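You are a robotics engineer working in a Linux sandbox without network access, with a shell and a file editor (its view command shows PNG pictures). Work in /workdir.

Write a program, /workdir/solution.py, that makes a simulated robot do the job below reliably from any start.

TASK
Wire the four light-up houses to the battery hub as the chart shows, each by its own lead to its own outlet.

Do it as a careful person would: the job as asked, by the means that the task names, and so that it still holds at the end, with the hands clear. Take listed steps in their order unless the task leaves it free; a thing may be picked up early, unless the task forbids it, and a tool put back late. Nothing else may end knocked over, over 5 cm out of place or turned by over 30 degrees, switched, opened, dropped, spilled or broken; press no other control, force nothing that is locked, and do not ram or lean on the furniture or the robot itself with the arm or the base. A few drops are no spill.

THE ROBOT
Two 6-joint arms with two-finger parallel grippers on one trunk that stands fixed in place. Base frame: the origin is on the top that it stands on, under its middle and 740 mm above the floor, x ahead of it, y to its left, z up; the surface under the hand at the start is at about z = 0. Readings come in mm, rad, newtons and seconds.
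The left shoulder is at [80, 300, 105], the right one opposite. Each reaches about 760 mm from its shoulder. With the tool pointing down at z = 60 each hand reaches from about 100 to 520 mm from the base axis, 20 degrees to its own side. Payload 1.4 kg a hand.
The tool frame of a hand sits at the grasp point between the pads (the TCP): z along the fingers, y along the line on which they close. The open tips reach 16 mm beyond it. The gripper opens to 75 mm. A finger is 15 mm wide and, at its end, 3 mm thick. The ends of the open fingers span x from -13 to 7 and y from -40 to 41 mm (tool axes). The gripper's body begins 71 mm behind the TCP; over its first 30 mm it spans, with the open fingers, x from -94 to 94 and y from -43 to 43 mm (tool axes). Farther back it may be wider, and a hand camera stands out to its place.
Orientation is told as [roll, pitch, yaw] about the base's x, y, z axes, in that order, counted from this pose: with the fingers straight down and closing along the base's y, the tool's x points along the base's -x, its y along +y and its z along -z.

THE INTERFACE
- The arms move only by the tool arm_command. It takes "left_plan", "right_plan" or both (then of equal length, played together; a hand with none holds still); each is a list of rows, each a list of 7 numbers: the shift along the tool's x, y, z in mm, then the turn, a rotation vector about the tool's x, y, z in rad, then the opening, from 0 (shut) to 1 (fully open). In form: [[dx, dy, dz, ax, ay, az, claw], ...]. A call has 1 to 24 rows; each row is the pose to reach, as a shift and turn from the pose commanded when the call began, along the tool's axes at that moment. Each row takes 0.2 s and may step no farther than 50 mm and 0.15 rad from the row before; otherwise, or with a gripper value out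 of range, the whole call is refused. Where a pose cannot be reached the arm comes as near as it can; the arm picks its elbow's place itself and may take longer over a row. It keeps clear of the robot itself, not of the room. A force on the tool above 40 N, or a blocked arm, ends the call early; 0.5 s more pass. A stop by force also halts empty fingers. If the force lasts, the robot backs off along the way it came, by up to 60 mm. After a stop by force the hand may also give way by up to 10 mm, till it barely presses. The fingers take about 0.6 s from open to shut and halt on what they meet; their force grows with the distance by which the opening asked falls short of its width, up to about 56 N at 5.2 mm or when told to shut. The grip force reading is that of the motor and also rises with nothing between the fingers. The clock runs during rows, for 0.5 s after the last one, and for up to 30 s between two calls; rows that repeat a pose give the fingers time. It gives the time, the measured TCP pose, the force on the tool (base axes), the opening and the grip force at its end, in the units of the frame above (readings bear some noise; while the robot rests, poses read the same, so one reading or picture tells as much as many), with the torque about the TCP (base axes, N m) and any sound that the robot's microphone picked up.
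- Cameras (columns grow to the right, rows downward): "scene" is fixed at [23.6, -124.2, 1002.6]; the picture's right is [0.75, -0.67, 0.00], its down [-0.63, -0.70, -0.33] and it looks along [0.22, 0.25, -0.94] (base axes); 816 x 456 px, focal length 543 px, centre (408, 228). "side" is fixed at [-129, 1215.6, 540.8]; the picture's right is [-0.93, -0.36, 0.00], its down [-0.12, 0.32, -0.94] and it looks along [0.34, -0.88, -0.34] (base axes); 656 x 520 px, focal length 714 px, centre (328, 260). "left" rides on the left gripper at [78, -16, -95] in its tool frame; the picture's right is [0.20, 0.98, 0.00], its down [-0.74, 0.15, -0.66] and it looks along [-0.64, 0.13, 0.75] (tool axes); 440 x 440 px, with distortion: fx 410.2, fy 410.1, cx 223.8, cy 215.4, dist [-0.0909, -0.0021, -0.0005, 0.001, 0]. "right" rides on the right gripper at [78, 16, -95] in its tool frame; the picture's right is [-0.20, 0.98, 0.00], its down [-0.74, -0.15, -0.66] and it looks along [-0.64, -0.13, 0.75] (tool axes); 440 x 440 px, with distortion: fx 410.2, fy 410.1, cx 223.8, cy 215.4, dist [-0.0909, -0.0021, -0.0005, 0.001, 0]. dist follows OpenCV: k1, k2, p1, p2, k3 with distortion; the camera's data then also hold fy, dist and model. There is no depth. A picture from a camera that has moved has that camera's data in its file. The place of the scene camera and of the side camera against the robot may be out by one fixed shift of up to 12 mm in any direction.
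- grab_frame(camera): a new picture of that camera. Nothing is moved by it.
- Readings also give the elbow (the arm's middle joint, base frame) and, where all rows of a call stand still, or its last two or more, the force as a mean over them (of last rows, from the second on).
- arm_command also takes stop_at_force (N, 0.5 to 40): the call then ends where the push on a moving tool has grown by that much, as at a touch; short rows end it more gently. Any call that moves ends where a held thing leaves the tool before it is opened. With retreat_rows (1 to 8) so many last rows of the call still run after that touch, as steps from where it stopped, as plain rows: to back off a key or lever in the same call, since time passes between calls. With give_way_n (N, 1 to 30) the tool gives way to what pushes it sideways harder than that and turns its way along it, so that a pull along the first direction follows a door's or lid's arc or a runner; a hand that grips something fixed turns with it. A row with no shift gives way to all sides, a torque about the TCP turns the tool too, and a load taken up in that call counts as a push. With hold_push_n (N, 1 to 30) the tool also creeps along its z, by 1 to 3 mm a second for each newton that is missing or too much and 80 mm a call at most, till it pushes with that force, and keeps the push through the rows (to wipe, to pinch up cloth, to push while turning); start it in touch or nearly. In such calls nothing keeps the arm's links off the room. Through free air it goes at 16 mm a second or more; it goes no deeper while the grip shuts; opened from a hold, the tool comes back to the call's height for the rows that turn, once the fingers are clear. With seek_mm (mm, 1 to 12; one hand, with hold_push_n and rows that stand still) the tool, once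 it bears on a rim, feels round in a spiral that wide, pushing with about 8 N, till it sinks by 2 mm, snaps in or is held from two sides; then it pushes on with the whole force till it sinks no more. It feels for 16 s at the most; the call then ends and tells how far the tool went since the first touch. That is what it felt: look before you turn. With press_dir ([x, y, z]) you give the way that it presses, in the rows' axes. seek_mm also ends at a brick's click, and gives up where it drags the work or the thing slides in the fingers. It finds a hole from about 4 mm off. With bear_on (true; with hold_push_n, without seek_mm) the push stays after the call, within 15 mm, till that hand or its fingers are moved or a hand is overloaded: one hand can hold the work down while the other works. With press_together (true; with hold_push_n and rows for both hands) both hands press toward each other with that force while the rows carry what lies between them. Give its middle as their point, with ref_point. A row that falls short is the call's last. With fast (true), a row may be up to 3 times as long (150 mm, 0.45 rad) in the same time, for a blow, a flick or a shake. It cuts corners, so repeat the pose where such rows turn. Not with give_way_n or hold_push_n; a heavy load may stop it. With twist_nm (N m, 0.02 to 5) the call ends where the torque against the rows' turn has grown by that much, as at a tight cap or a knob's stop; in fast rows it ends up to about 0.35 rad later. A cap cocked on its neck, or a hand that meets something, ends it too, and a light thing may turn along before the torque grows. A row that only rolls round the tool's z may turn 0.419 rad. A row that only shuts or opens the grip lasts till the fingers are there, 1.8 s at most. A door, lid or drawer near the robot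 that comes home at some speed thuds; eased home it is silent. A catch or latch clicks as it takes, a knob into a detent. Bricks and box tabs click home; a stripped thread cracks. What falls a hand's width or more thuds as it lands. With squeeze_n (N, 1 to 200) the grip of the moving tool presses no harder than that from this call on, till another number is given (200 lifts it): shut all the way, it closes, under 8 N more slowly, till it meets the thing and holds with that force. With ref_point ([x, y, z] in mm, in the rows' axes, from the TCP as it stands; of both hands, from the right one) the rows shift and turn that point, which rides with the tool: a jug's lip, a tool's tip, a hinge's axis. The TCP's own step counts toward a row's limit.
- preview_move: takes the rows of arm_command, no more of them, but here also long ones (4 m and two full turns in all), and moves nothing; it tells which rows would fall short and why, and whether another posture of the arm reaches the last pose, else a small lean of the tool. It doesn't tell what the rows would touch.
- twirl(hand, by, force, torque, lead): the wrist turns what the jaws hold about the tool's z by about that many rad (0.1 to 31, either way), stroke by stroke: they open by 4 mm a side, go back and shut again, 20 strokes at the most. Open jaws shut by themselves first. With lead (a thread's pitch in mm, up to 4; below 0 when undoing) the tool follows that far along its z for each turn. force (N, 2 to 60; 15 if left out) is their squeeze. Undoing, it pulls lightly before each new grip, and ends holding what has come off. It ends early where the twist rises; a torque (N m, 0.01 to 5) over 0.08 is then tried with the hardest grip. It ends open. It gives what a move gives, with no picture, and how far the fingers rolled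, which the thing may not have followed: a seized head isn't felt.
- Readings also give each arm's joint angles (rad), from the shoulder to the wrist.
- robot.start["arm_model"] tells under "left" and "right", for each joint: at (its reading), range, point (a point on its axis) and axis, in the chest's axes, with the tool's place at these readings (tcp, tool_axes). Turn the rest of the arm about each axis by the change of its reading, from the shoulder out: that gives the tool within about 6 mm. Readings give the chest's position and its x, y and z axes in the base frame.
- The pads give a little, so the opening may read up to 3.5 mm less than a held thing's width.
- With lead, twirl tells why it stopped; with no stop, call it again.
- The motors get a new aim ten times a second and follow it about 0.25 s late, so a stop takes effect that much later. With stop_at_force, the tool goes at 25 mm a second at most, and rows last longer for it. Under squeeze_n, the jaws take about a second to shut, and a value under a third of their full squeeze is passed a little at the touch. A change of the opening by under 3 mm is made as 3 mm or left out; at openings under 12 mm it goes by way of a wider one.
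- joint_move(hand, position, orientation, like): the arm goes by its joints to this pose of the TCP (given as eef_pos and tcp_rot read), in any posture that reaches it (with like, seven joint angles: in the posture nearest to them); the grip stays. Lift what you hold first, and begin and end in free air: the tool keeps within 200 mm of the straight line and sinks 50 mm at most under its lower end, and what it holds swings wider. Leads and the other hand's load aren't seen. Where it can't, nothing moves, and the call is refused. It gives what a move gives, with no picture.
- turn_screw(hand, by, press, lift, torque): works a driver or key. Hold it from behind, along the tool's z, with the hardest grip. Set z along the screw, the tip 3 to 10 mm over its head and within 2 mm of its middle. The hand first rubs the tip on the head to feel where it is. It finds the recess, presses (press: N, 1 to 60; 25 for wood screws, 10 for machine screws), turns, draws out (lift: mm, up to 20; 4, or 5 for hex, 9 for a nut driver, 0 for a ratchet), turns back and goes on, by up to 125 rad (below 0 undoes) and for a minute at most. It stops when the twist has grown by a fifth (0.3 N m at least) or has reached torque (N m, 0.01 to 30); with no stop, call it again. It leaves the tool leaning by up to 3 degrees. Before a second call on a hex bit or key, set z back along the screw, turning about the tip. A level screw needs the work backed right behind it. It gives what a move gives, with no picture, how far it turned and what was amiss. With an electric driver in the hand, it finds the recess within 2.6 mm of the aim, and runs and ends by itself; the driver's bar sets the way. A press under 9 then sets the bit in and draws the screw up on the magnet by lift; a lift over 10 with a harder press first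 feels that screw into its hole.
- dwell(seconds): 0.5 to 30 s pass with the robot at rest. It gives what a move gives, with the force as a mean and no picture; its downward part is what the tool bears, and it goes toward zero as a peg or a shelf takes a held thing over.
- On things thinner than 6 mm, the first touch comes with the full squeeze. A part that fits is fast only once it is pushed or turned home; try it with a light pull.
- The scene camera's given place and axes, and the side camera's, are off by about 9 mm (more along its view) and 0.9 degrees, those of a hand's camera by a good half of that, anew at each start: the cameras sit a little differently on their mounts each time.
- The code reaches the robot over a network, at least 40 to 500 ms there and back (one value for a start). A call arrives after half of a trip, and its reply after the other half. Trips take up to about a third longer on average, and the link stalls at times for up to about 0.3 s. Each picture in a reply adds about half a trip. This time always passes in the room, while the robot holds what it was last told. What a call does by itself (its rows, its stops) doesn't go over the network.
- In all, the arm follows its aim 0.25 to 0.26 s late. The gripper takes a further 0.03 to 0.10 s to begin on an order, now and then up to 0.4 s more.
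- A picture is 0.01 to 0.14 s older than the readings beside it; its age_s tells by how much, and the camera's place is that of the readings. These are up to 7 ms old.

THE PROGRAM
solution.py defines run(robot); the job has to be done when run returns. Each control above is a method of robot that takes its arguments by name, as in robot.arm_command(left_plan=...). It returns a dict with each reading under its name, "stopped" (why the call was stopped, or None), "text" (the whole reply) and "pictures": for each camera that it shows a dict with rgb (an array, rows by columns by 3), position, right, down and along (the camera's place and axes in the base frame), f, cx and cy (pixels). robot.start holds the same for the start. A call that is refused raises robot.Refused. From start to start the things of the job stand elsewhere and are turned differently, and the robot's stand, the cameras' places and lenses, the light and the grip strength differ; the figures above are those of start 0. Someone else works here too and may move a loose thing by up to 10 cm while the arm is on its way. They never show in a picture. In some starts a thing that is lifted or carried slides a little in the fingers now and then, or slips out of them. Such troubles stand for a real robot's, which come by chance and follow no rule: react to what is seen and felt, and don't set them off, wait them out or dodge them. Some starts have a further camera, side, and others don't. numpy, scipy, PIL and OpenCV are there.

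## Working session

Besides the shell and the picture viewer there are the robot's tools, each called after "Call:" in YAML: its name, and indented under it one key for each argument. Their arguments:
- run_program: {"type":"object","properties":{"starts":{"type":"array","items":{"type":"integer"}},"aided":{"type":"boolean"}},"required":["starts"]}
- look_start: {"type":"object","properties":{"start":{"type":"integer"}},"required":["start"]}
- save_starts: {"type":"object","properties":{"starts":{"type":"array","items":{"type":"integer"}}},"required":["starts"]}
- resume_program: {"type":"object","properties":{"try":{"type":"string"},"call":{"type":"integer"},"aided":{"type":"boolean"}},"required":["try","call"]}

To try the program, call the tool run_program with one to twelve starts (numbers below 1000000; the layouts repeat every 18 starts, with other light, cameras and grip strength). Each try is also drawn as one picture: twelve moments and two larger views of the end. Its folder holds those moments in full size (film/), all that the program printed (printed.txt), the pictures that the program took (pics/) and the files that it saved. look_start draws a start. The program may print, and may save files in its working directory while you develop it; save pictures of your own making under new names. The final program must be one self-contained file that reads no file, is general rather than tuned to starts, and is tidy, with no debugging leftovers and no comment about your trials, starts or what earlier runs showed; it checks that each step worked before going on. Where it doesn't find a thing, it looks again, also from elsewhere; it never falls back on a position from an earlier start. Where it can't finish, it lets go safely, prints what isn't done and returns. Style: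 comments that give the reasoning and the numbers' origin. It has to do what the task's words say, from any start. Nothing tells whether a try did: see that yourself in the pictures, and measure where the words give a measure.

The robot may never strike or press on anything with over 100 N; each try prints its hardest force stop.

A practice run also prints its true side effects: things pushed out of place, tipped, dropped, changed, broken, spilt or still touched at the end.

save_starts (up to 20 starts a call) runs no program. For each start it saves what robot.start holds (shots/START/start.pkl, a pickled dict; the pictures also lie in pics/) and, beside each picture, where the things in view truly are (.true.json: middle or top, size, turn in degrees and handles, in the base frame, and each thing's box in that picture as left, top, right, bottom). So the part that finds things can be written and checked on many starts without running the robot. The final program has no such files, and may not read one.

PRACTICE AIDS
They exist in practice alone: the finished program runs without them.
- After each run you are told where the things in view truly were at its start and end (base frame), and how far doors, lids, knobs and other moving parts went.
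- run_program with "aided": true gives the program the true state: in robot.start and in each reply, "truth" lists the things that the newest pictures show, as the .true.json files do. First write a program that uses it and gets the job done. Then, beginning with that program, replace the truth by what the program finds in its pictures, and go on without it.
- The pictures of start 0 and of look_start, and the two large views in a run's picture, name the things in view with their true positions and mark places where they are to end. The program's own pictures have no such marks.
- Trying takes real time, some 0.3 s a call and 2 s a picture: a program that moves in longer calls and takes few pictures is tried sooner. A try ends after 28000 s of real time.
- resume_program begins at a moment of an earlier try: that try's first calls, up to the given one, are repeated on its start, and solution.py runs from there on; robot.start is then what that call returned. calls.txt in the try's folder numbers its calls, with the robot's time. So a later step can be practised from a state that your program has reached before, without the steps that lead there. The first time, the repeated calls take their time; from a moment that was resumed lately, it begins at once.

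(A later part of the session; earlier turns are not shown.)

View /workdir/dev/scenes0.png

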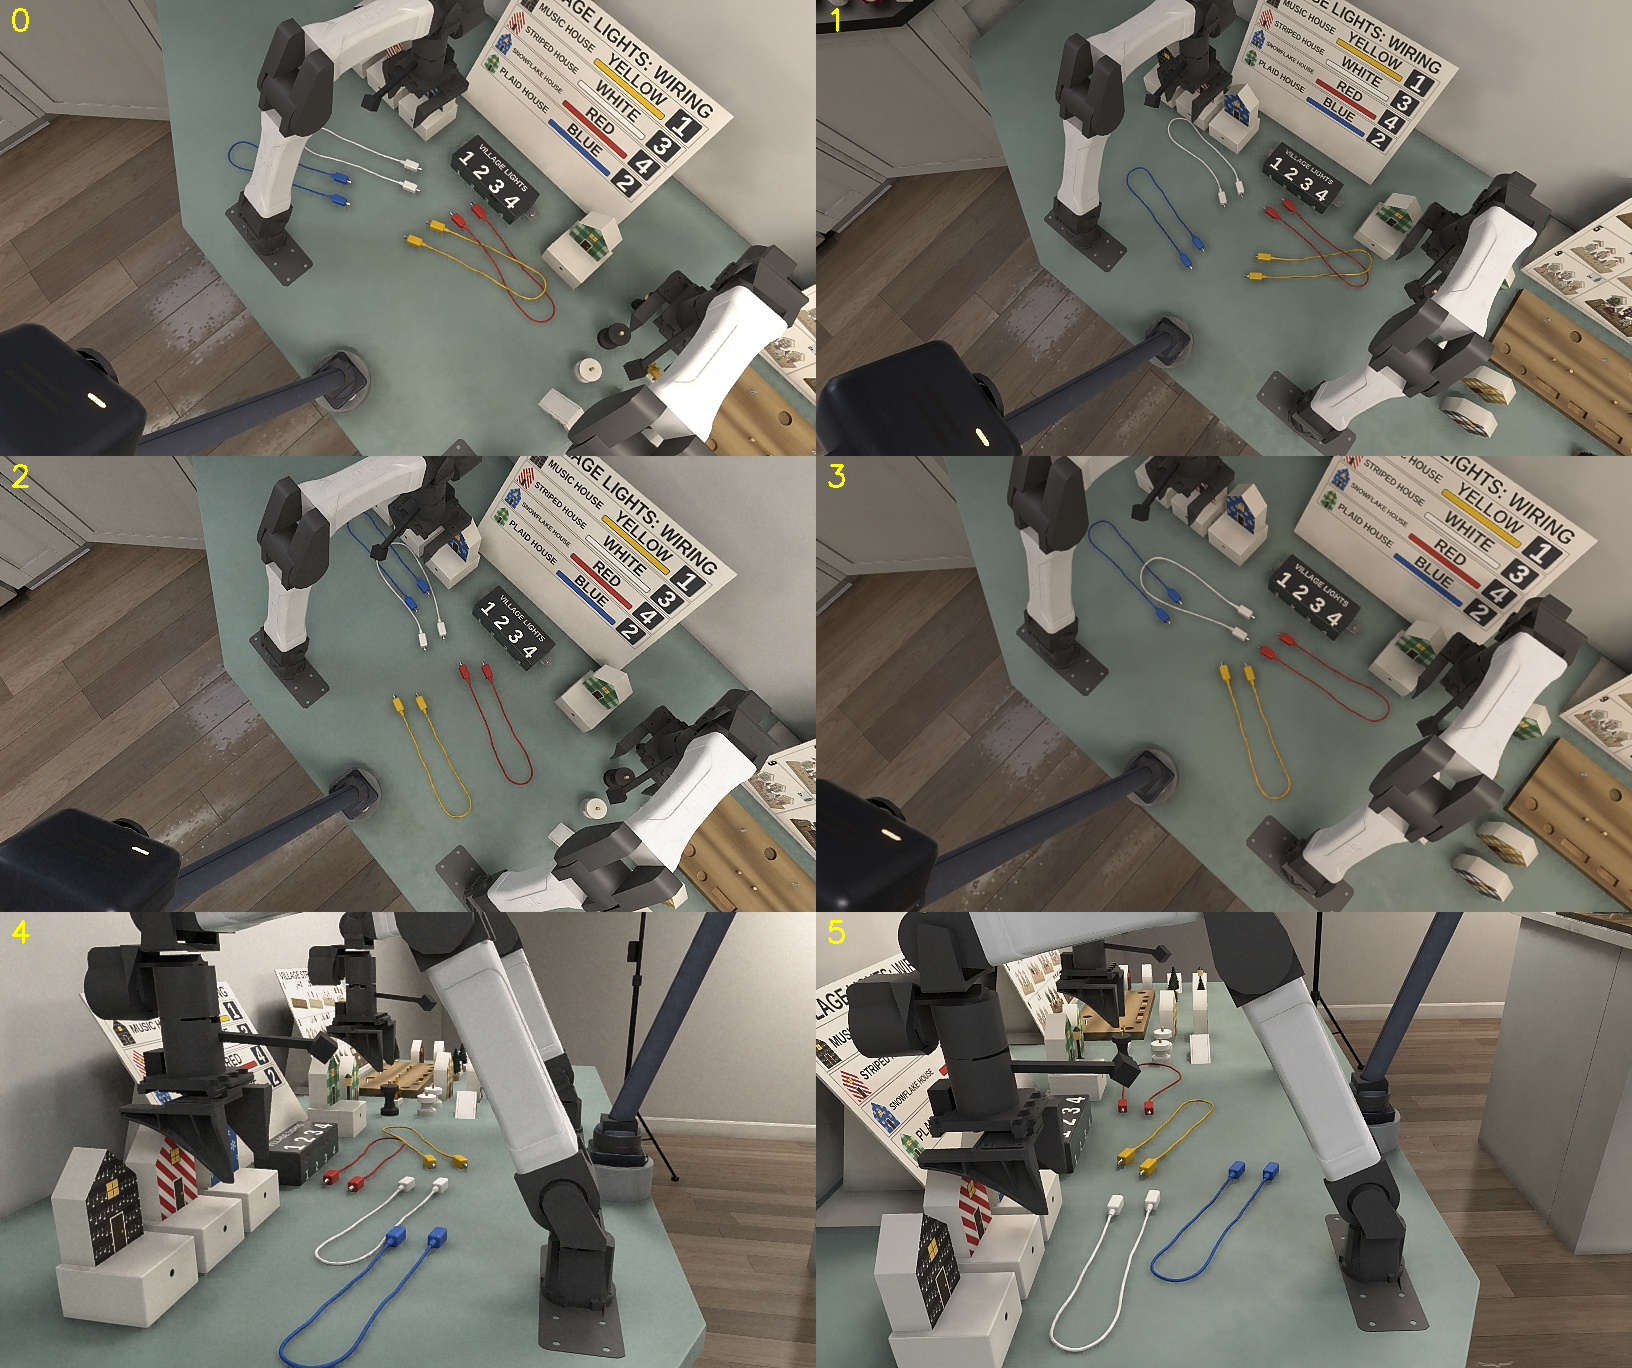

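View /workdir/dev/scenes1.png

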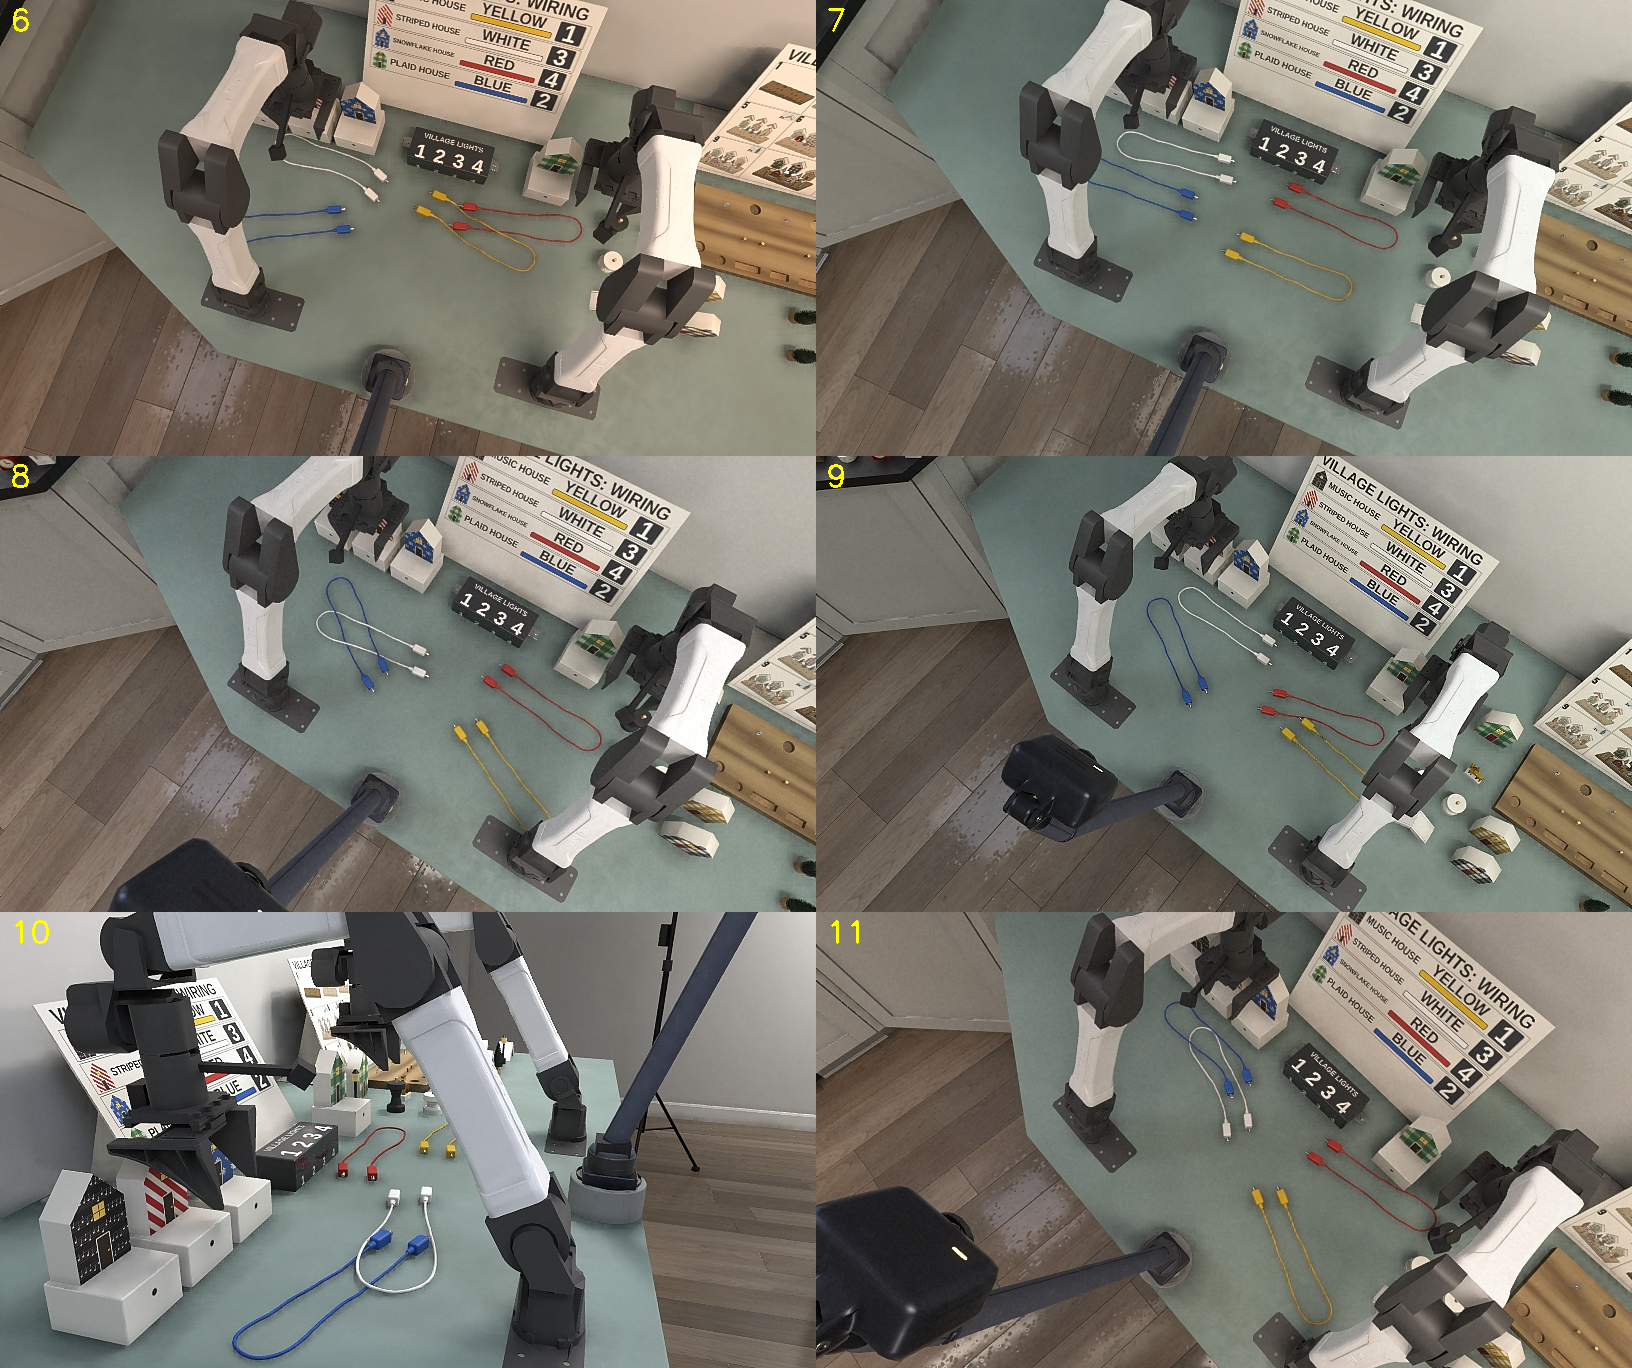

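View /workdir/dev/scenes2.png

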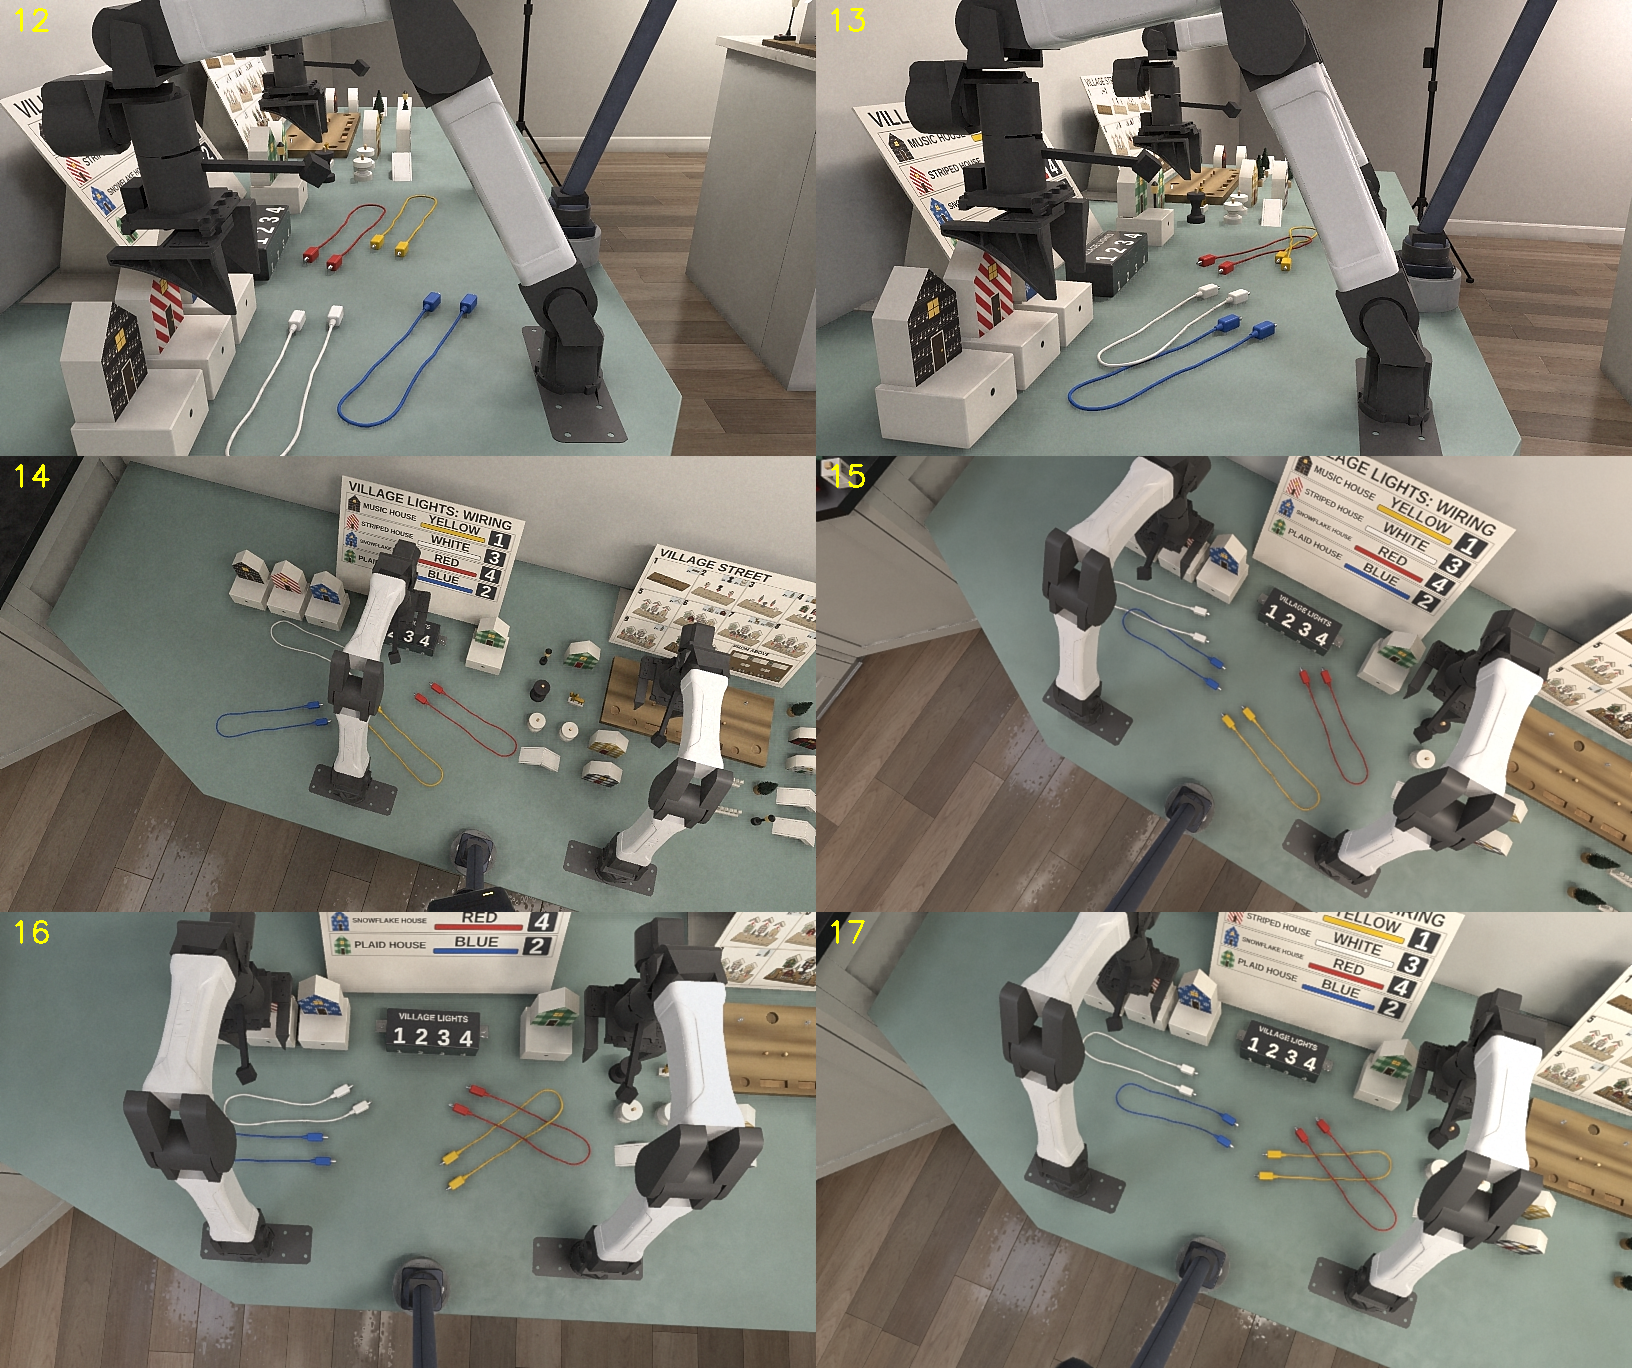

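```bash
cd /workdir; python3 -c "
import cv2, numpy as np, os, json
ims=[cv2.imread(f'shots/{s}/pics/000_left.png') for s in range(18)]
print([i.shape for i in ims])
out=np.vstack([np.hstack([cv2.resize(i,(300,300)) for i in ims[r*6:r*6+6]]) for r in range(3)])
cv2.imwrite('dev/lefts.png',out)
for s in range(18):
    print(s, os.path.exists(f'shots/{s}/pics/000_side.png'), open(f'shots/{s}/pics/000_side.json').read()[:170] if os.path.exists(f'shots/{s}/pics/000_side.png') else '')
    j=json.load(open(f'shots/{s}/pics/000_left.json')); print('   ',j)
"
python3 -c "
import json
for s in range(18):
    t=json.load(open(f'/workdir/shots/{s}/pics/000_scene.true.json'))['things']
    print(s,[(x['name'][0],int(x['centre'][0]),int(x['centre'][1])) for x in t if 'plug' in x['name']], [(x['name'],x['centre']) for x in t if 'tall' in x['name']])
"
```

```text
[(440, 440, 3), (440, 440, 3), (440, 440, 3), (440, 440, 3), (440, 440, 3), (440, 440, 3), (440, 440, 3), (440, 440, 3), (440, 440, 3), (440, 440, 3), (440, 440, 3), (440, 440, 3), (440, 440, 3), (440, 440, 3), (440, 440, 3), (440, 440, 3), (440, 440, 3), (440, 440, 3)]
0 True {"position": [-129.0, 1215.6, 540.8], "right": [-0.9325, -0.3611, 0.0], "down": [-0.1226, 0.3167, -0.9406], "along": [0.3397, -0.8771, -0.3396], "f": 714.3, "cx": 328.0, 
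    {'position': [321.1, 278.9, 208.0], 'right': [-0.211, 0.9775, -0.0116], 'down': [0.7422, 0.1679, 0.6488], 'along': [0.6361, 0.1282, -0.7609], 'f': 410.2, 'cx': 223.8, 'cy': 215.4, 'fy': 410.1, 'dist': [-0.0909, -0.0021, -0.0005, 0.001, 0], 'model': 'radial', 'age_s': 0.075}
1 True {"position": [238.2, -734.8, 469.5], "right": [0.9996, 0.0267, 0.0], "down": [0.0105, -0.3927, -0.9196], "along": [-0.0246, 0.9193, -0.3929], "f": 710.7, "cx": 328.0, "cy
    {'position': [322.0, 278.5, 198.8], 'right': [-0.2109, 0.9775, -0.011], 'down': [0.7455, 0.168, 0.645], 'along': [0.6323, 0.1278, -0.7641], 'f': 410.2, 'cx': 223.8, 'cy': 215.4, 'fy': 410.1, 'dist': [-0.0909, -0.0021, -0.0005, 0.001, 0], 'model': 'radial', 'age_s': 0.047}
2 True {"position": [196.6, 886.7, 485.3], "right": [-0.9994, -0.0351, 0.0], "down": [-0.017, 0.4834, -0.8752], "along": [0.0307, -0.8747, -0.4837], "f": 714.3, "cx": 328.0, "cy
    {'position': [318.6, 277.9, 212.0], 'right': [-0.2104, 0.9776, -0.0118], 'down': [0.7484, 0.1689, 0.6414], 'along': [0.629, 0.126, -0.7672], 'f': 410.2, 'cx': 223.8, 'cy': 215.4, 'fy': 410.1, 'dist': [-0.0909, -0.0021, -0.0005, 0.001, 0], 'model': 'radial', 'age_s': 0.043}
3 True {"position": [17.7, 814.0, 472.5], "right": [-0.9401, -0.3408, 0.0], "down": [-0.146, 0.4027, -0.9036], "along": [0.308, -0.8495, -0.4283], "f": 705.3, "cx": 328.0, "cy":
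    {'position': [320.9, 277.8, 204.2], 'right': [-0.2113, 0.9773, -0.0145], 'down': [0.7432, 0.1703, 0.6471], 'along': [0.6349, 0.1259, -0.7623], 'f': 410.2, 'cx': 223.8, 'cy': 215.4, 'fy': 410.1, 'dist': [-0.0909, -0.0021, -0.0005, 0.001, 0], 'model': 'radial', 'age_s': 0.05}
4 True {"position": [44.3, -1099.3, 373.1], "right": [0.9739, -0.2271, 0.0], "down": [-0.0493, -0.2115, -0.9761], "along": [0.2217, 0.9506, -0.2172], "f": 714.3, "cx": 328.0, "c
    {'position': [321.8, 278.9, 207.4], 'right': [-0.2106, 0.9775, -0.0093], 'down': [0.7413, 0.1659, 0.6503], 'along': [0.6373, 0.1301, -0.7596], 'f': 410.2, 'cx': 223.8, 'cy': 215.4, 'fy': 410.1, 'dist': [-0.0909, -0.0021, -0.0005, 0.001, 0], 'model': 'radial', 'age_s': 0.03}
5 True {"position": [14.1, -86.6, 978.2], "right": [0.5753, -0.8179, 0.0], "down": [-0.7886, -0.5547, -0.2655], "along": [0.2171, 0.1527, -0.9641], "f": 551.1, "cx": 328.0, "cy"
    {'position': [322.0, 277.7, 207.9], 'right': [-0.2079, 0.978, -0.012], 'down': [0.7465, 0.1666, 0.6442], 'along': [0.6321, 0.1249, -0.7647], 'f': 410.2, 'cx': 223.8, 'cy': 215.4, 'fy': 410.1, 'dist': [-0.0909, -0.0021, -0.0005, 0.001, 0], 'model': 'radial', 'age_s': 0.087}
6 True {"position": [230.1, -769.0, 342.9], "right": [0.9996, 0.0269, 0.0], "down": [0.0076, -0.2833, -0.959], "along": [-0.0258, 0.9587, -0.2834], "f": 714.3, "cx": 328.0, "cy"
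    {'position': [321.2, 278.5, 208.1], 'right': [-0.2085, 0.9779, -0.0139], 'down': [0.7447, 0.168, 0.646], 'along': [0.6341, 0.1243, -0.7632], 'f': 410.2, 'cx': 223.8, 'cy': 215.4, 'fy': 410.1, 'dist': [-0.0909, -0.0021, -0.0005, 0.001, 0], 'model': 'radial', 'age_s': 0.067}
7 True {"position": [202.4, -1051.9, 619.1], "right": [0.9999, -0.0128, 0.0], "down": [-0.0052, -0.4042, -0.9147], "along": [0.0117, 0.9146, -0.4042], "f": 714.3, "cx": 328.0, "
    {'position': [320.1, 277.3, 207.7], 'right': [-0.2123, 0.9771, -0.0138], 'down': [0.7427, 0.1704, 0.6476], 'along': [0.6351, 0.1272, -0.7619], 'f': 410.2, 'cx': 223.8, 'cy': 215.4, 'fy': 410.1, 'dist': [-0.0909, -0.0021, -0.0005, 0.001, 0], 'model': 'radial', 'age_s': 0.041}
8 True {"position": [35.7, 821.8, 458.1], "right": [-0.9473, -0.3204, 0.0], "down": [-0.129, 0.3814, -0.9154], "along": [0.2933, -0.8671, -0.4026], "f": 713.2, "cx": 328.0, "cy"
    {'position': [319.7, 278.0, 208.3], 'right': [-0.2077, 0.9782, -0.0107], 'down': [0.7426, 0.1648, 0.6491], 'along': [0.6367, 0.1268, -0.7606], 'f': 410.2, 'cx': 223.8, 'cy': 215.4, 'fy': 410.1, 'dist': [-0.0909, -0.0021, -0.0005, 0.001, 0], 'model': 'radial', 'age_s': 0.032}
9 True {"position": [190.8, -1072.6, 558.5], "right": [0.9997, -0.0236, 0.0], "down": [-0.0087, -0.3694, -0.9292], "along": [0.0219, 0.929, -0.3695], "f": 714.3, "cx": 328.0, "c
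    {'position': [319.9, 278.7, 207.2], 'right': [-0.215, 0.9765, -0.0136], 'down': [0.7439, 0.1728, 0.6456], 'along': [0.6328, 0.1286, -0.7636], 'f': 410.2, 'cx': 223.8, 'cy': 215.4, 'fy': 410.1, 'dist': [-0.0909, -0.0021, -0.0005, 0.001, 0], 'model': 'radial', 'age_s': 0.071}
10 True {"position": [107.3, -17.8, 1007.4], "right": [0.5472, -0.837, 0.0], "down": [-0.8287, -0.5418, -0.1406], "along": [0.1177, 0.077, -0.9901], "f": 523.5, "cx": 328.0, "cy"
    {'position': [320.1, 277.3, 202.8], 'right': [-0.2081, 0.9781, -0.0104], 'down': [0.7462, 0.1656, 0.6448], 'along': [0.6324, 0.1264, -0.7643], 'f': 410.2, 'cx': 223.8, 'cy': 215.4, 'fy': 410.1, 'dist': [-0.0909, -0.0021, -0.0005, 0.001, 0], 'model': 'radial', 'age_s': 0.03}
11 True {"position": [-310.9, -476.4, 491.2], "right": [0.6877, -0.726, 0.0], "down": [-0.297, -0.2813, -0.9125], "along": [0.6625, 0.6275, -0.4091], "f": 561.8, "cx": 328.0, "cy
    {'position': [320.5, 277.6, 208.6], 'right': [-0.2093, 0.9778, -0.008], 'down': [0.7437, 0.1645, 0.648], 'along': [0.635, 0.1297, -0.7615], 'f': 410.2, 'cx': 223.8, 'cy': 215.4, 'fy': 410.1, 'dist': [-0.0909, -0.0021, -0.0005, 0.001, 0], 'model': 'radial', 'age_s': 0.015}
12 True {"position": [-384.2, -1849.3, 749.3], "right": [0.9419, -0.3359, 0.0], "down": [-0.0954, -0.2674, -0.9588], "along": [0.3221, 0.9031, -0.2839], "f": 714.3, "cx": 328.0, 
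    {'position': [322.1, 278.0, 206.6], 'right': [-0.2114, 0.9773, -0.0083], 'down': [0.7432, 0.1663, 0.6482], 'along': [0.6349, 0.1309, -0.7614], 'f': 410.2, 'cx': 223.8, 'cy': 215.4, 'fy': 410.1, 'dist': [-0.0909, -0.0021, -0.0005, 0.001, 0], 'model': 'radial', 'age_s': 0.047}
13 True {"position": [-484.4, 889.8, 1307.3], "right": [-0.749, -0.6626, 0.0], "down": [-0.469, 0.5302, -0.7063], "along": [0.468, -0.529, -0.7079], "f": 714.3, "cx": 328.0, "cy"
    {'position': [321.5, 278.9, 207.3], 'right': [-0.2085, 0.9779, -0.01], 'down': [0.7414, 0.1647, 0.6506], 'along': [0.6378, 0.1282, -0.7593], 'f': 410.2, 'cx': 223.8, 'cy': 215.4, 'fy': 410.1, 'dist': [-0.0909, -0.0021, -0.0005, 0.001, 0], 'model': 'radial', 'age_s': 0.039}
14 True {"position": [154.2, 1140.2, 441.8], "right": [-0.9934, -0.1144, 0.0], "down": [-0.0469, 0.4076, -0.912], "along": [0.1043, -0.906, -0.4103], "f": 689.4, "cx": 328.0, "cy
    {'position': [321.2, 279.1, 222.1], 'right': [-0.2078, 0.9782, -0.009], 'down': [0.7464, 0.1645, 0.6449], 'along': [0.6323, 0.1273, -0.7642], 'f': 410.2, 'cx': 223.8, 'cy': 215.4, 'fy': 410.1, 'dist': [-0.0909, -0.0021, -0.0005, 0.001, 0], 'model': 'radial', 'age_s': 0.102}
15 True {"position": [10.5, 839.6, 330.7], "right": [-0.9352, -0.3541, 0.0], "down": [-0.0894, 0.2362, -0.9676], "along": [0.3426, -0.9049, -0.2526], "f": 680.7, "cx": 328.0, "cy
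    {'position': [320.9, 279.2, 199.0], 'right': [-0.208, 0.9781, -0.0112], 'down': [0.7447, 0.1657, 0.6464], 'along': [0.6342, 0.1261, -0.7629], 'f': 410.2, 'cx': 223.8, 'cy': 215.4, 'fy': 410.1, 'dist': [-0.0909, -0.0021, -0.0005, 0.001, 0], 'model': 'radial', 'age_s': 0.108}
16 True {"position": [217.5, -726.9, 486.4], "right": [0.9999, 0.017, 0.0], "down": [0.0074, -0.4339, -0.9009], "along": [-0.0153, 0.9008, -0.434], "f": 705.0, "cx": 328.0, "cy":
    {'position': [323.1, 279.3, 204.6], 'right': [-0.2085, 0.978, -0.0079], 'down': [0.7461, 0.1642, 0.6453], 'along': [0.6324, 0.1286, -0.764], 'f': 410.2, 'cx': 223.8, 'cy': 215.4, 'fy': 410.1, 'dist': [-0.0909, -0.0021, -0.0005, 0.001, 0], 'model': 'radial', 'age_s': 0.054}
17 True {"position": [141.9, 846.2, 451.7], "right": [-0.9912, -0.1326, 0.0], "down": [-0.0579, 0.4331, -0.8995], "along": [0.1193, -0.8916, -0.4369], "f": 708.9, "cx": 328.0, "c
    {'position': [322.2, 277.3, 207.2], 'right': [-0.2081, 0.978, -0.0115], 'down': [0.7427, 0.1656, 0.6489], 'along': [0.6365, 0.1264, -0.7608], 'f': 410.2, 'cx': 223.8, 'cy': 215.4, 'fy': 410.1, 'dist': [-0.0909, -0.0021, -0.0005, 0.001, 0], 'model': 'radial', 'age_s': 0.022}
0 [('y', 265, 111), ('y', 318, 104), ('w', 333, 200), ('w', 366, 233), ('r', 356, 86), ('r', 398, 75), ('b', 210, 269), ('b', 242, 303)] [('tall turned pedestal', [405.0, -255.0, 36.0])]
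1 [('y', 220, -53), ('y', 265, -42), ('w', 316, 113), ('w', 360, 99), ('r', 357, 6), ('r', 396, -14), ('b', 153, 85), ('b', 200, 89)] [('tall turned pedestal', [405.0, -355.0, 36.0])]
2 [('y', 178, 84), ('y', 215, 56), ('w', 306, 155), ('w', 352, 148), ('r', 326, 48), ('r', 363, 18), ('b', 340, 234), ('b', 385, 247)] [('tall turned pedestal', [405.0, -305.0, 36.0])]
3 [('y', 237, 32), ('y', 267, -5), ('w', 315, 62), ('w', 356, 84), ('r', 322, -3), ('r', 367, -14), ('b', 244, 201), ('b', 290, 212)] [('tall turned pedestal', [405.0, -355.0, 36.0])]
4 [('y', 220, -53), ('y', 265, -43), ('w', 233, 57), ('w', 279, 63), ('r', 348, 76), ('r', 390, 57), ('b', 209, 222), ('b', 255, 229)] [('tall turned pedestal', [405.0, -355.0, 36.0])]
5 [('y', 321, 83), ('y', 355, 51), ('w', 308, 169), ('w', 354, 178), ('r', 335, -119), ('r', 381, -130), ('b', 151, 101), ('b', 198, 96)] [('tall turned pedestal', [405.0, -355.0, 36.0])]
6 [('y', 333, 23), ('y', 374, 0), ('w', 338, 137), ('w', 384, 131), ('r', 322, -58), ('r', 368, -67), ('b', 250, 169), ('b', 286, 200)] [('tall turned pedestal', [405.0, -355.0, 36.0])]
7 [('y', 209, 33), ('y', 253, 17), ('w', 353, 108), ('w', 394, 130), ('r', 351, -18), ('r', 395, -34), ('b', 247, 151), ('b', 290, 169)] [('tall turned pedestal', [405.0, -355.0, 36.0])]
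8 [('y', 200, -71), ('y', 234, -103), ('w', 265, 67), ('w', 308, 93), ('r', 327, -70), ('r', 369, -89), ('b', 189, 146), ('b', 237, 139)] [('tall turned pedestal', [405.0, -355.0, 36.0])]
9 [('y', 245, -93), ('y', 288, -112), ('w', 349, 53), ('w', 392, 70), ('r', 260, -28), ('r', 306, -24), ('b', 174, 127), ('b', 220, 120)] [('tall turned pedestal', [405.0, -355.0, 36.0])]
10 [('y', 245, -133), ('y', 291, -137), ('w', 243, 49), ('w', 283, 73), ('r', 339, -1), ('r', 386, 0), ('b', 217, 192), ('b', 264, 193)] [('tall turned pedestal', [405.0, -355.0, 36.0])]
11 [('y', 206, -25), ('y', 241, -56), ('w', 253, 115), ('w', 298, 102), ('r', 342, -43), ('r', 389, -51), ('b', 318, 180), ('b', 365, 176)] [('tall turned pedestal', [405.0, -306.0, 36.0])]
12 [('y', 243, -5), ('y', 282, -32), ('w', 320, 189), ('w', 366, 200), ('r', 340, 41), ('r', 378, 14), ('b', 155, 158), ('b', 201, 154)] [('tall turned pedestal', [405.0, -355.0, 36.0])]
13 [('y', 198, -94), ('y', 209, -127), ('w', 252, 62), ('w', 297, 49), ('r', 290, -57), ('r', 327, -86), ('b', 204, 164), ('b', 249, 152)] [('tall turned pedestal', [405.0, -355.0, 36.0])]
14 [('y', 234, 347), ('y', 265, 311), ('w', 317, 394), ('w', 363, 386), ('r', 313, 211), ('r', 349, 182), ('b', 190, 421), ('b', 224, 454)] []
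15 [('y', 194, 24), ('y', 230, -6), ('w', 322, 172), ('w', 376, 204), ('r', 363, -71), ('r', 387, -111), ('b', 247, 95), ('b', 292, 110)] [('tall turned pedestal', [405.0, -355.0, 36.0])]
16 [('y', 185, -57), ('y', 230, -43), ('w', 316, 126), ('w', 345, 163), ('r', 321, -59), ('r', 358, -89), ('b', 213, 189), ('b', 256, 206)] [('tall turned pedestal', [405.0, -355.0, 36.0])]
17 [('y', 203, -54), ('y', 250, -54), ('w', 314, 161), ('w', 358, 175), ('r', 308, -94), ('r', 342, -129), ('b', 241, 49), ('b', 287, 56)] [('tall turned pedestal', [405.0, -355.0, 36.0])]
```

View /workdir/dev/lefts.png

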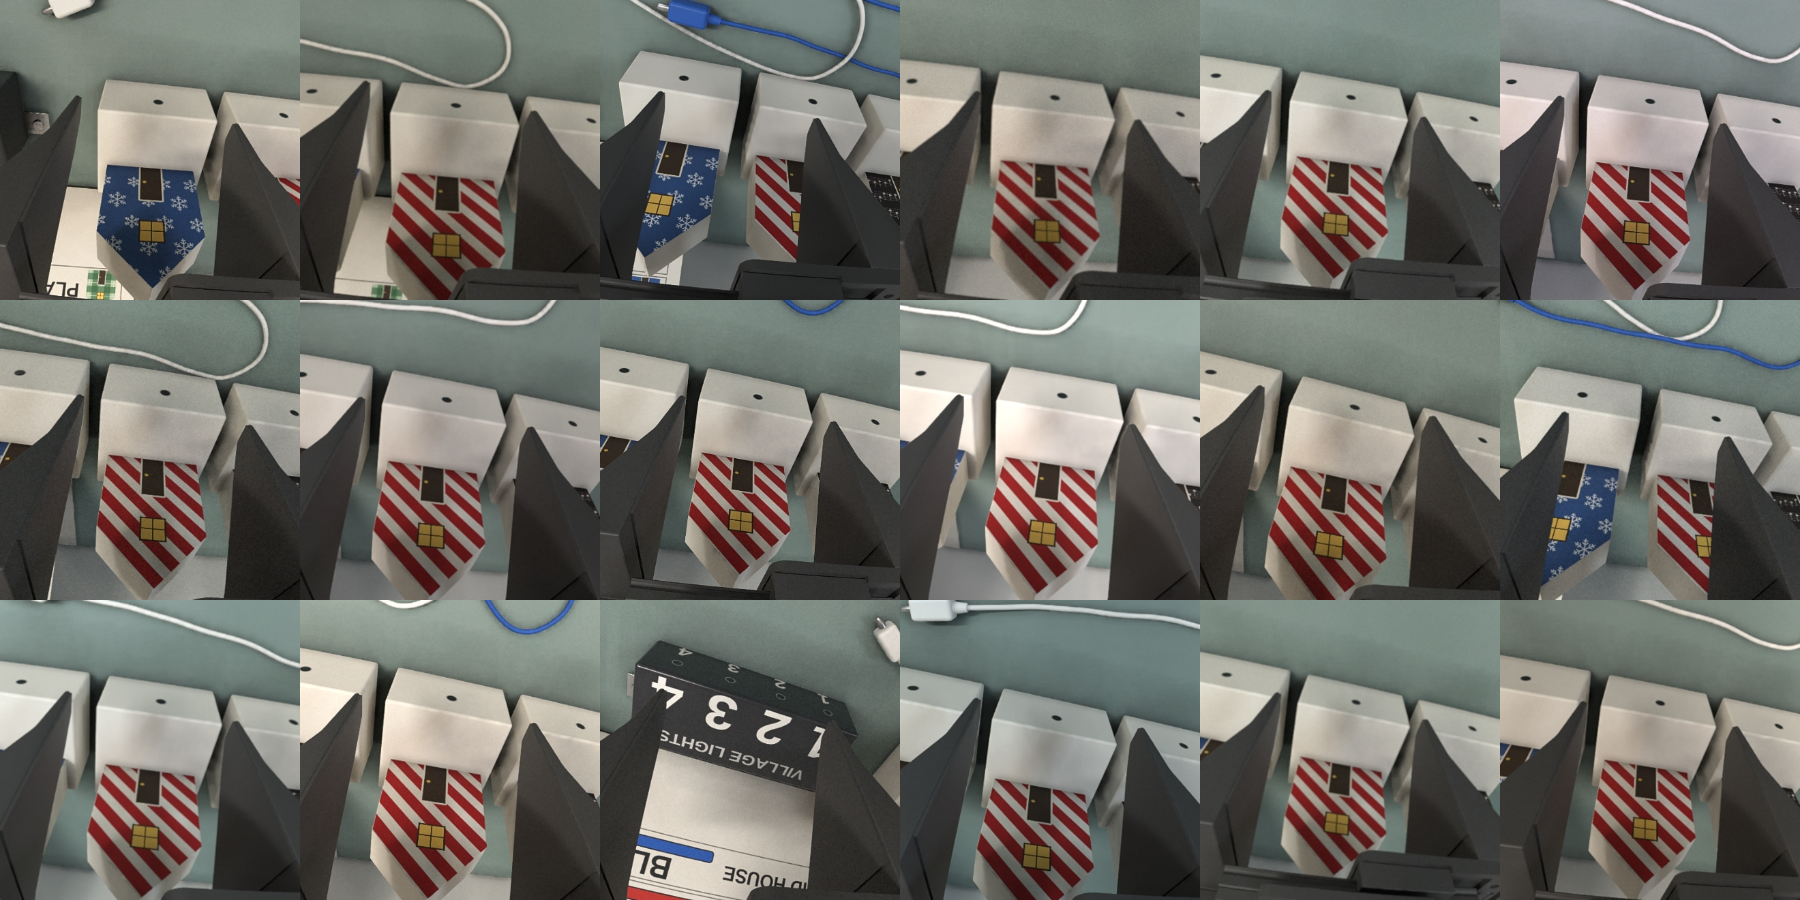

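```bash
cd /workdir
cat > dev/base.py <<'E'
import numpy as np, cv2, pickle, time
from scipy.spatial.transform import Rotation as Rot
R0=np.diag([-1.,1.,-1.])
def rpy2R(r): return Rot.from_euler('xyz',r).as_matrix()@R0
def R2rpy(R): return Rot.from_matrix(R@R0.T).as_euler('xyz')
def pose_R(yaw,tilt):
    return (Rot.from_euler('z',yaw)*Rot.from_euler('y',-tilt)).as_matrix()@R0
class Arm:
    def __init__(s,robot,side):
        s.robot=robot;s.side=side;s.r=robot.start
        s.p=np.array(s.r[side+'_eef_pos'],float);s.R=rpy2R(s.r[side+'_tcp_rot']);s.g=1.
    def meas(s): return np.array(s.r[s.side+'_eef_pos'],float),rpy2R(s.r[s.side+'_tcp_rot'])
    def go(s,p,R=None,g=None,step=40,hold=0,**kw):
        p=np.array(p,float);R=s.R if R is None else R;g=s.g if g is None else g
        while True:
            d=s.R.T@(p-s.p);w=Rot.from_matrix(s.R.T@R).as_rotvec()
            n=max(1,int(np.ceil(max(np.linalg.norm(d)/step,np.linalg.norm(w)/.13))))
            m=min(n,24-hold)
            rows=[[*(d*k/n),*(w*k/n),g] for k in range(1,m+1)]
            rows=[[float(x) for x in r] for r in rows+[rows[-1]]*hold]
            s.r=s.robot.arm_command(**{s.side+'_plan':rows},**kw)
            s.p=s.p+s.R@(d*m/n);s.R=s.R@Rot.from_rotvec(w*m/n).as_matrix();s.g=g
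            if m==n or s.r['stopped']: return s.r
E
cat > solution.py <<'E'
exec(open('/workdir/dev/base.py').read())
def run(robot):
    print([m for m in dir(robot) if not m.startswith('_')])
    print(robot.start.keys())
    L=Arm(robot,'left')
    log=[]
    def go(*a,**k):
        t=time.time()
        r=L.go(*a,**k);log.append(r)
        p,R=L.meas()
        print('cmd',L.p.round(1),R2rpy(L.R).round(3),'err',(p-L.p).round(1),np.degrees(Rot.from_matrix(R@L.R.T).as_rotvec()).round(2),r['stopped'],r['clock'],round(time.time()-t,1),list(r.get('pictures',{})))
        return r
    r=go([398,293,200]);print(r['text']);print(r.keys())
    go([300,250,300],pose_R(0,-.5))
    go([300,130,250],pose_R(0,-.5))
    go([330,130,250],pose_R(0,.4))
    go([380,130,100],pose_R(0,.3))
    go([400,130,50],pose_R(0,.3))
    go([390,130,70],pose_R(0,.0))
    go([333,200,80],pose_R(-.5,.0))
    go([333,200,40],pose_R(-1.1,.0),g=.5)
    r=robot.grab_frame(camera='left');print(r.keys(),r['text'])
    r=robot.preview_move(left_plan=[[0,-400,0,0,0,0,1]]);print(r.keys(),r['text'])
    r=robot.dwell(seconds=1);print(r['text'])
    go([333,200,120],g=0)
    pickle.dump(log,open('log.pkl','wb'))
E
```

```text
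(no output)
```

Call:
run_program:
  starts: [0]
  aided: true

```text
start 0: the program ran to its end; ended at 21 s after 13 calls; force stops 1, the hardest at 42 N; side effects: none; picture: runs/002_start0/film.png
truly, at the start (base frame, mm): yellow lead middle [343.0, -20.0, 4.0]; yellow plug middle [265.0, 111.0, 8.0], turned 140.0 degrees; yellow plug middle [318.0, 104.0, 8.0], turned -110.0 degrees; white lead middle [290.0, 341.0, 2.0]; white plug middle [333.0, 200.0, 8.0], turned -78.0 degrees; white plug middle [366.0, 233.0, 8.0], turned -62.0 degrees; red lead middle [363.0, -56.0, 3.0]; red plug middle [356.0, 86.0, 8.0], turned -89.0 degrees; red plug middle [398.0, 75.0, 8.0], turned 49.0 degrees; blue lead middle [162.0, 408.0, 2.0]; blue plug middle [210.0, 269.0, 8.0], turned -66.0 degrees; blue plug middle [242.0, 303.0, 8.0], turned -69.0 degrees; tall turned pedestal middle [405.0, -255.0, 36.0], turned 0.0 degrees; gold deer middle [410.0, -342.0, 28.0], turned -95.0 degrees; short turned pedestal middle [330.0, -265.0, 26.0], turned 0.0 degrees; short turned pedestal middle [330.0, -342.0, 26.0], turned 0.0 degrees
truly, at the end (base frame, mm): yellow lead middle [343.0, -20.0, 4.0]; yellow plug middle [265.0, 111.0, 8.0], turned 140.0 degrees; yellow plug middle [318.0, 104.0, 8.0], turned -110.0 degrees; white lead middle [290.0, 341.0, 2.0]; white plug middle [333.0, 200.0, 8.0], turned -78.0 degrees; white plug middle [366.0, 233.0, 8.0], turned -62.0 degrees; red lead middle [363.0, -56.0, 3.0]; red plug middle [356.0, 86.0, 8.0], turned -89.0 degrees; red plug middle [398.0, 75.0, 8.0], turned 49.0 degrees; blue lead middle [162.0, 408.0, 2.0]; blue plug middle [210.0, 269.0, 8.0], turned -66.0 degrees; blue plug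 middle [242.0, 303.0, 8.0], turned -69.0 degrees; tall turned pedestal middle [405.0, -255.0, 36.0], turned 0.0 degrees; gold deer middle [410.0, -342.0, 28.0], turned -95.0 degrees; short turned pedestal middle [330.0, -265.0, 26.0], turned 0.0 degrees; short turned pedestal middle [330.0, -342.0, 26.0], turned 0.0 degrees
ck', 'left_eef_pos', 'left_tcp_rot', 'left_force', 'left_ft_torque', 'left_grip_width', 'left_grasp_force', 'left_joint angles', 'left_elbow', 'left hand out of reach, approached as far as the arm can', 'right_eef_pos', 'right_tcp_rot', 'right_force', 'right_ft_torque', 'right_grip_width', 'right_grasp_force', 'right_joint angles', 'right_elbow', "left joints allow a turn about the tool's z of", 'chest position', 'chest axes', 'truth', 'pictures'])
cmd [300. 250. 300.] [ 0.   0.5 -0. ] err [  97.5   42.7 -144.8] [ -0.68 -29.45   0.59] None 2.4 0.6 []
cmd [300. 130. 250.] [ 0.   0.5 -0. ] err [ 113.1   47.4 -136.3] [ -1.16 -27.55  -0.83] None 4.2 0.9 []
cmd [330. 130. 250.] [-0.  -0.4  0. ] err [ 109.6   45.  -137.7] [ -0.77 -23.9    0.38] None 6.6 1.2 []
cmd [380. 130. 100.] [-0.  -0.3  0. ] err [167.   46.8 -74.3] [  0.03 -26.7    0.5 ] None 8.5 1.1 []
cmd [400. 130.  50.] [-0.  -0.3  0. ] err [148.2  46.3 -23.5] [  1.48 -20.65  -0.77] stopped in row 2 (left hand): the force on the tool passed its limit at 42 N (the readings are from after the stop); the commanded pose is now the measured one 10.1 1.1 []
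cmd [390. 130.  70.] [ 0.  0. -0.] err [152.3  44.2 -22.3] [  1.27 -25.74  -1.2 ] None 11.8 0.9 []
cmd [333. 200.  80.] [ 0.   0.  -0.5] err [193.3  23.5 -26.8] [ -3.39 -33.6    3.88] None 13.6 1.1 []
cmd [333. 200.  40.] [ 0.   0.  -1.1] err [183.9  40.6 -10.6] [ -1.45 -29.41   2.64] None 15.6 1.2 []
dict_keys(['stopped', 'text', 'taken', 'truth', 'pictures']) taken
dict_keys(['stopped', 'text', 'every row is in reach', 'truth', 'pictures']) every row is in reach
clock: 18.9
left_eef_pos: [519.2, 241.4, 29.2]
left_tcp_rot: [0.463, -0.244, -1.141]
left_force: [0.7, 0.0, 9.2]
left_mean force: [0.34, 0.21, 9.06]
left_ft_torque: [-0.48, 0.3, 0.03]
left_grip_width: 37.2
left_grasp_force: 0.0
left_joint angles: [0.237, 0.454, 0.0, 1.737, 0.442, 1.676, -0.874]
left_elbow: [192.0, 268.0, 341.9]
right_eef_pos: [399.5, -293.5, 121.4]
right_tcp_rot: [0.015, 0.016, -0.005]
right_force: [0.3, -0.2, -0.1]
right_mean force: [0.08, -0.09, -0.06]
right_ft_torque: [-0.01, -0.02, 0.03]
right_grip_width: 75.0
right_grasp_force: 0.1
right_joint angles: [0.01, 0.452, 0.0, 1.285, 1.419, 1.555, 0.016]
right_elbow: [194.9, -298.9, 342.0]
chest position: [0.1, -0.1, 104.8]
chest axes: [[1.0, 0.0, 0.0001], [0.0, 1.0, 0.0], [-0.0001, 0.0, 1.0]]
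stops so far: 1, the hardest at 42 N
cmd [333. 200. 120.] [ 0.   0.  -1.1] err [135.9  47.9 -58.7] [  0.64 -23.18  -0.54] None 20.3 0.7 []
```

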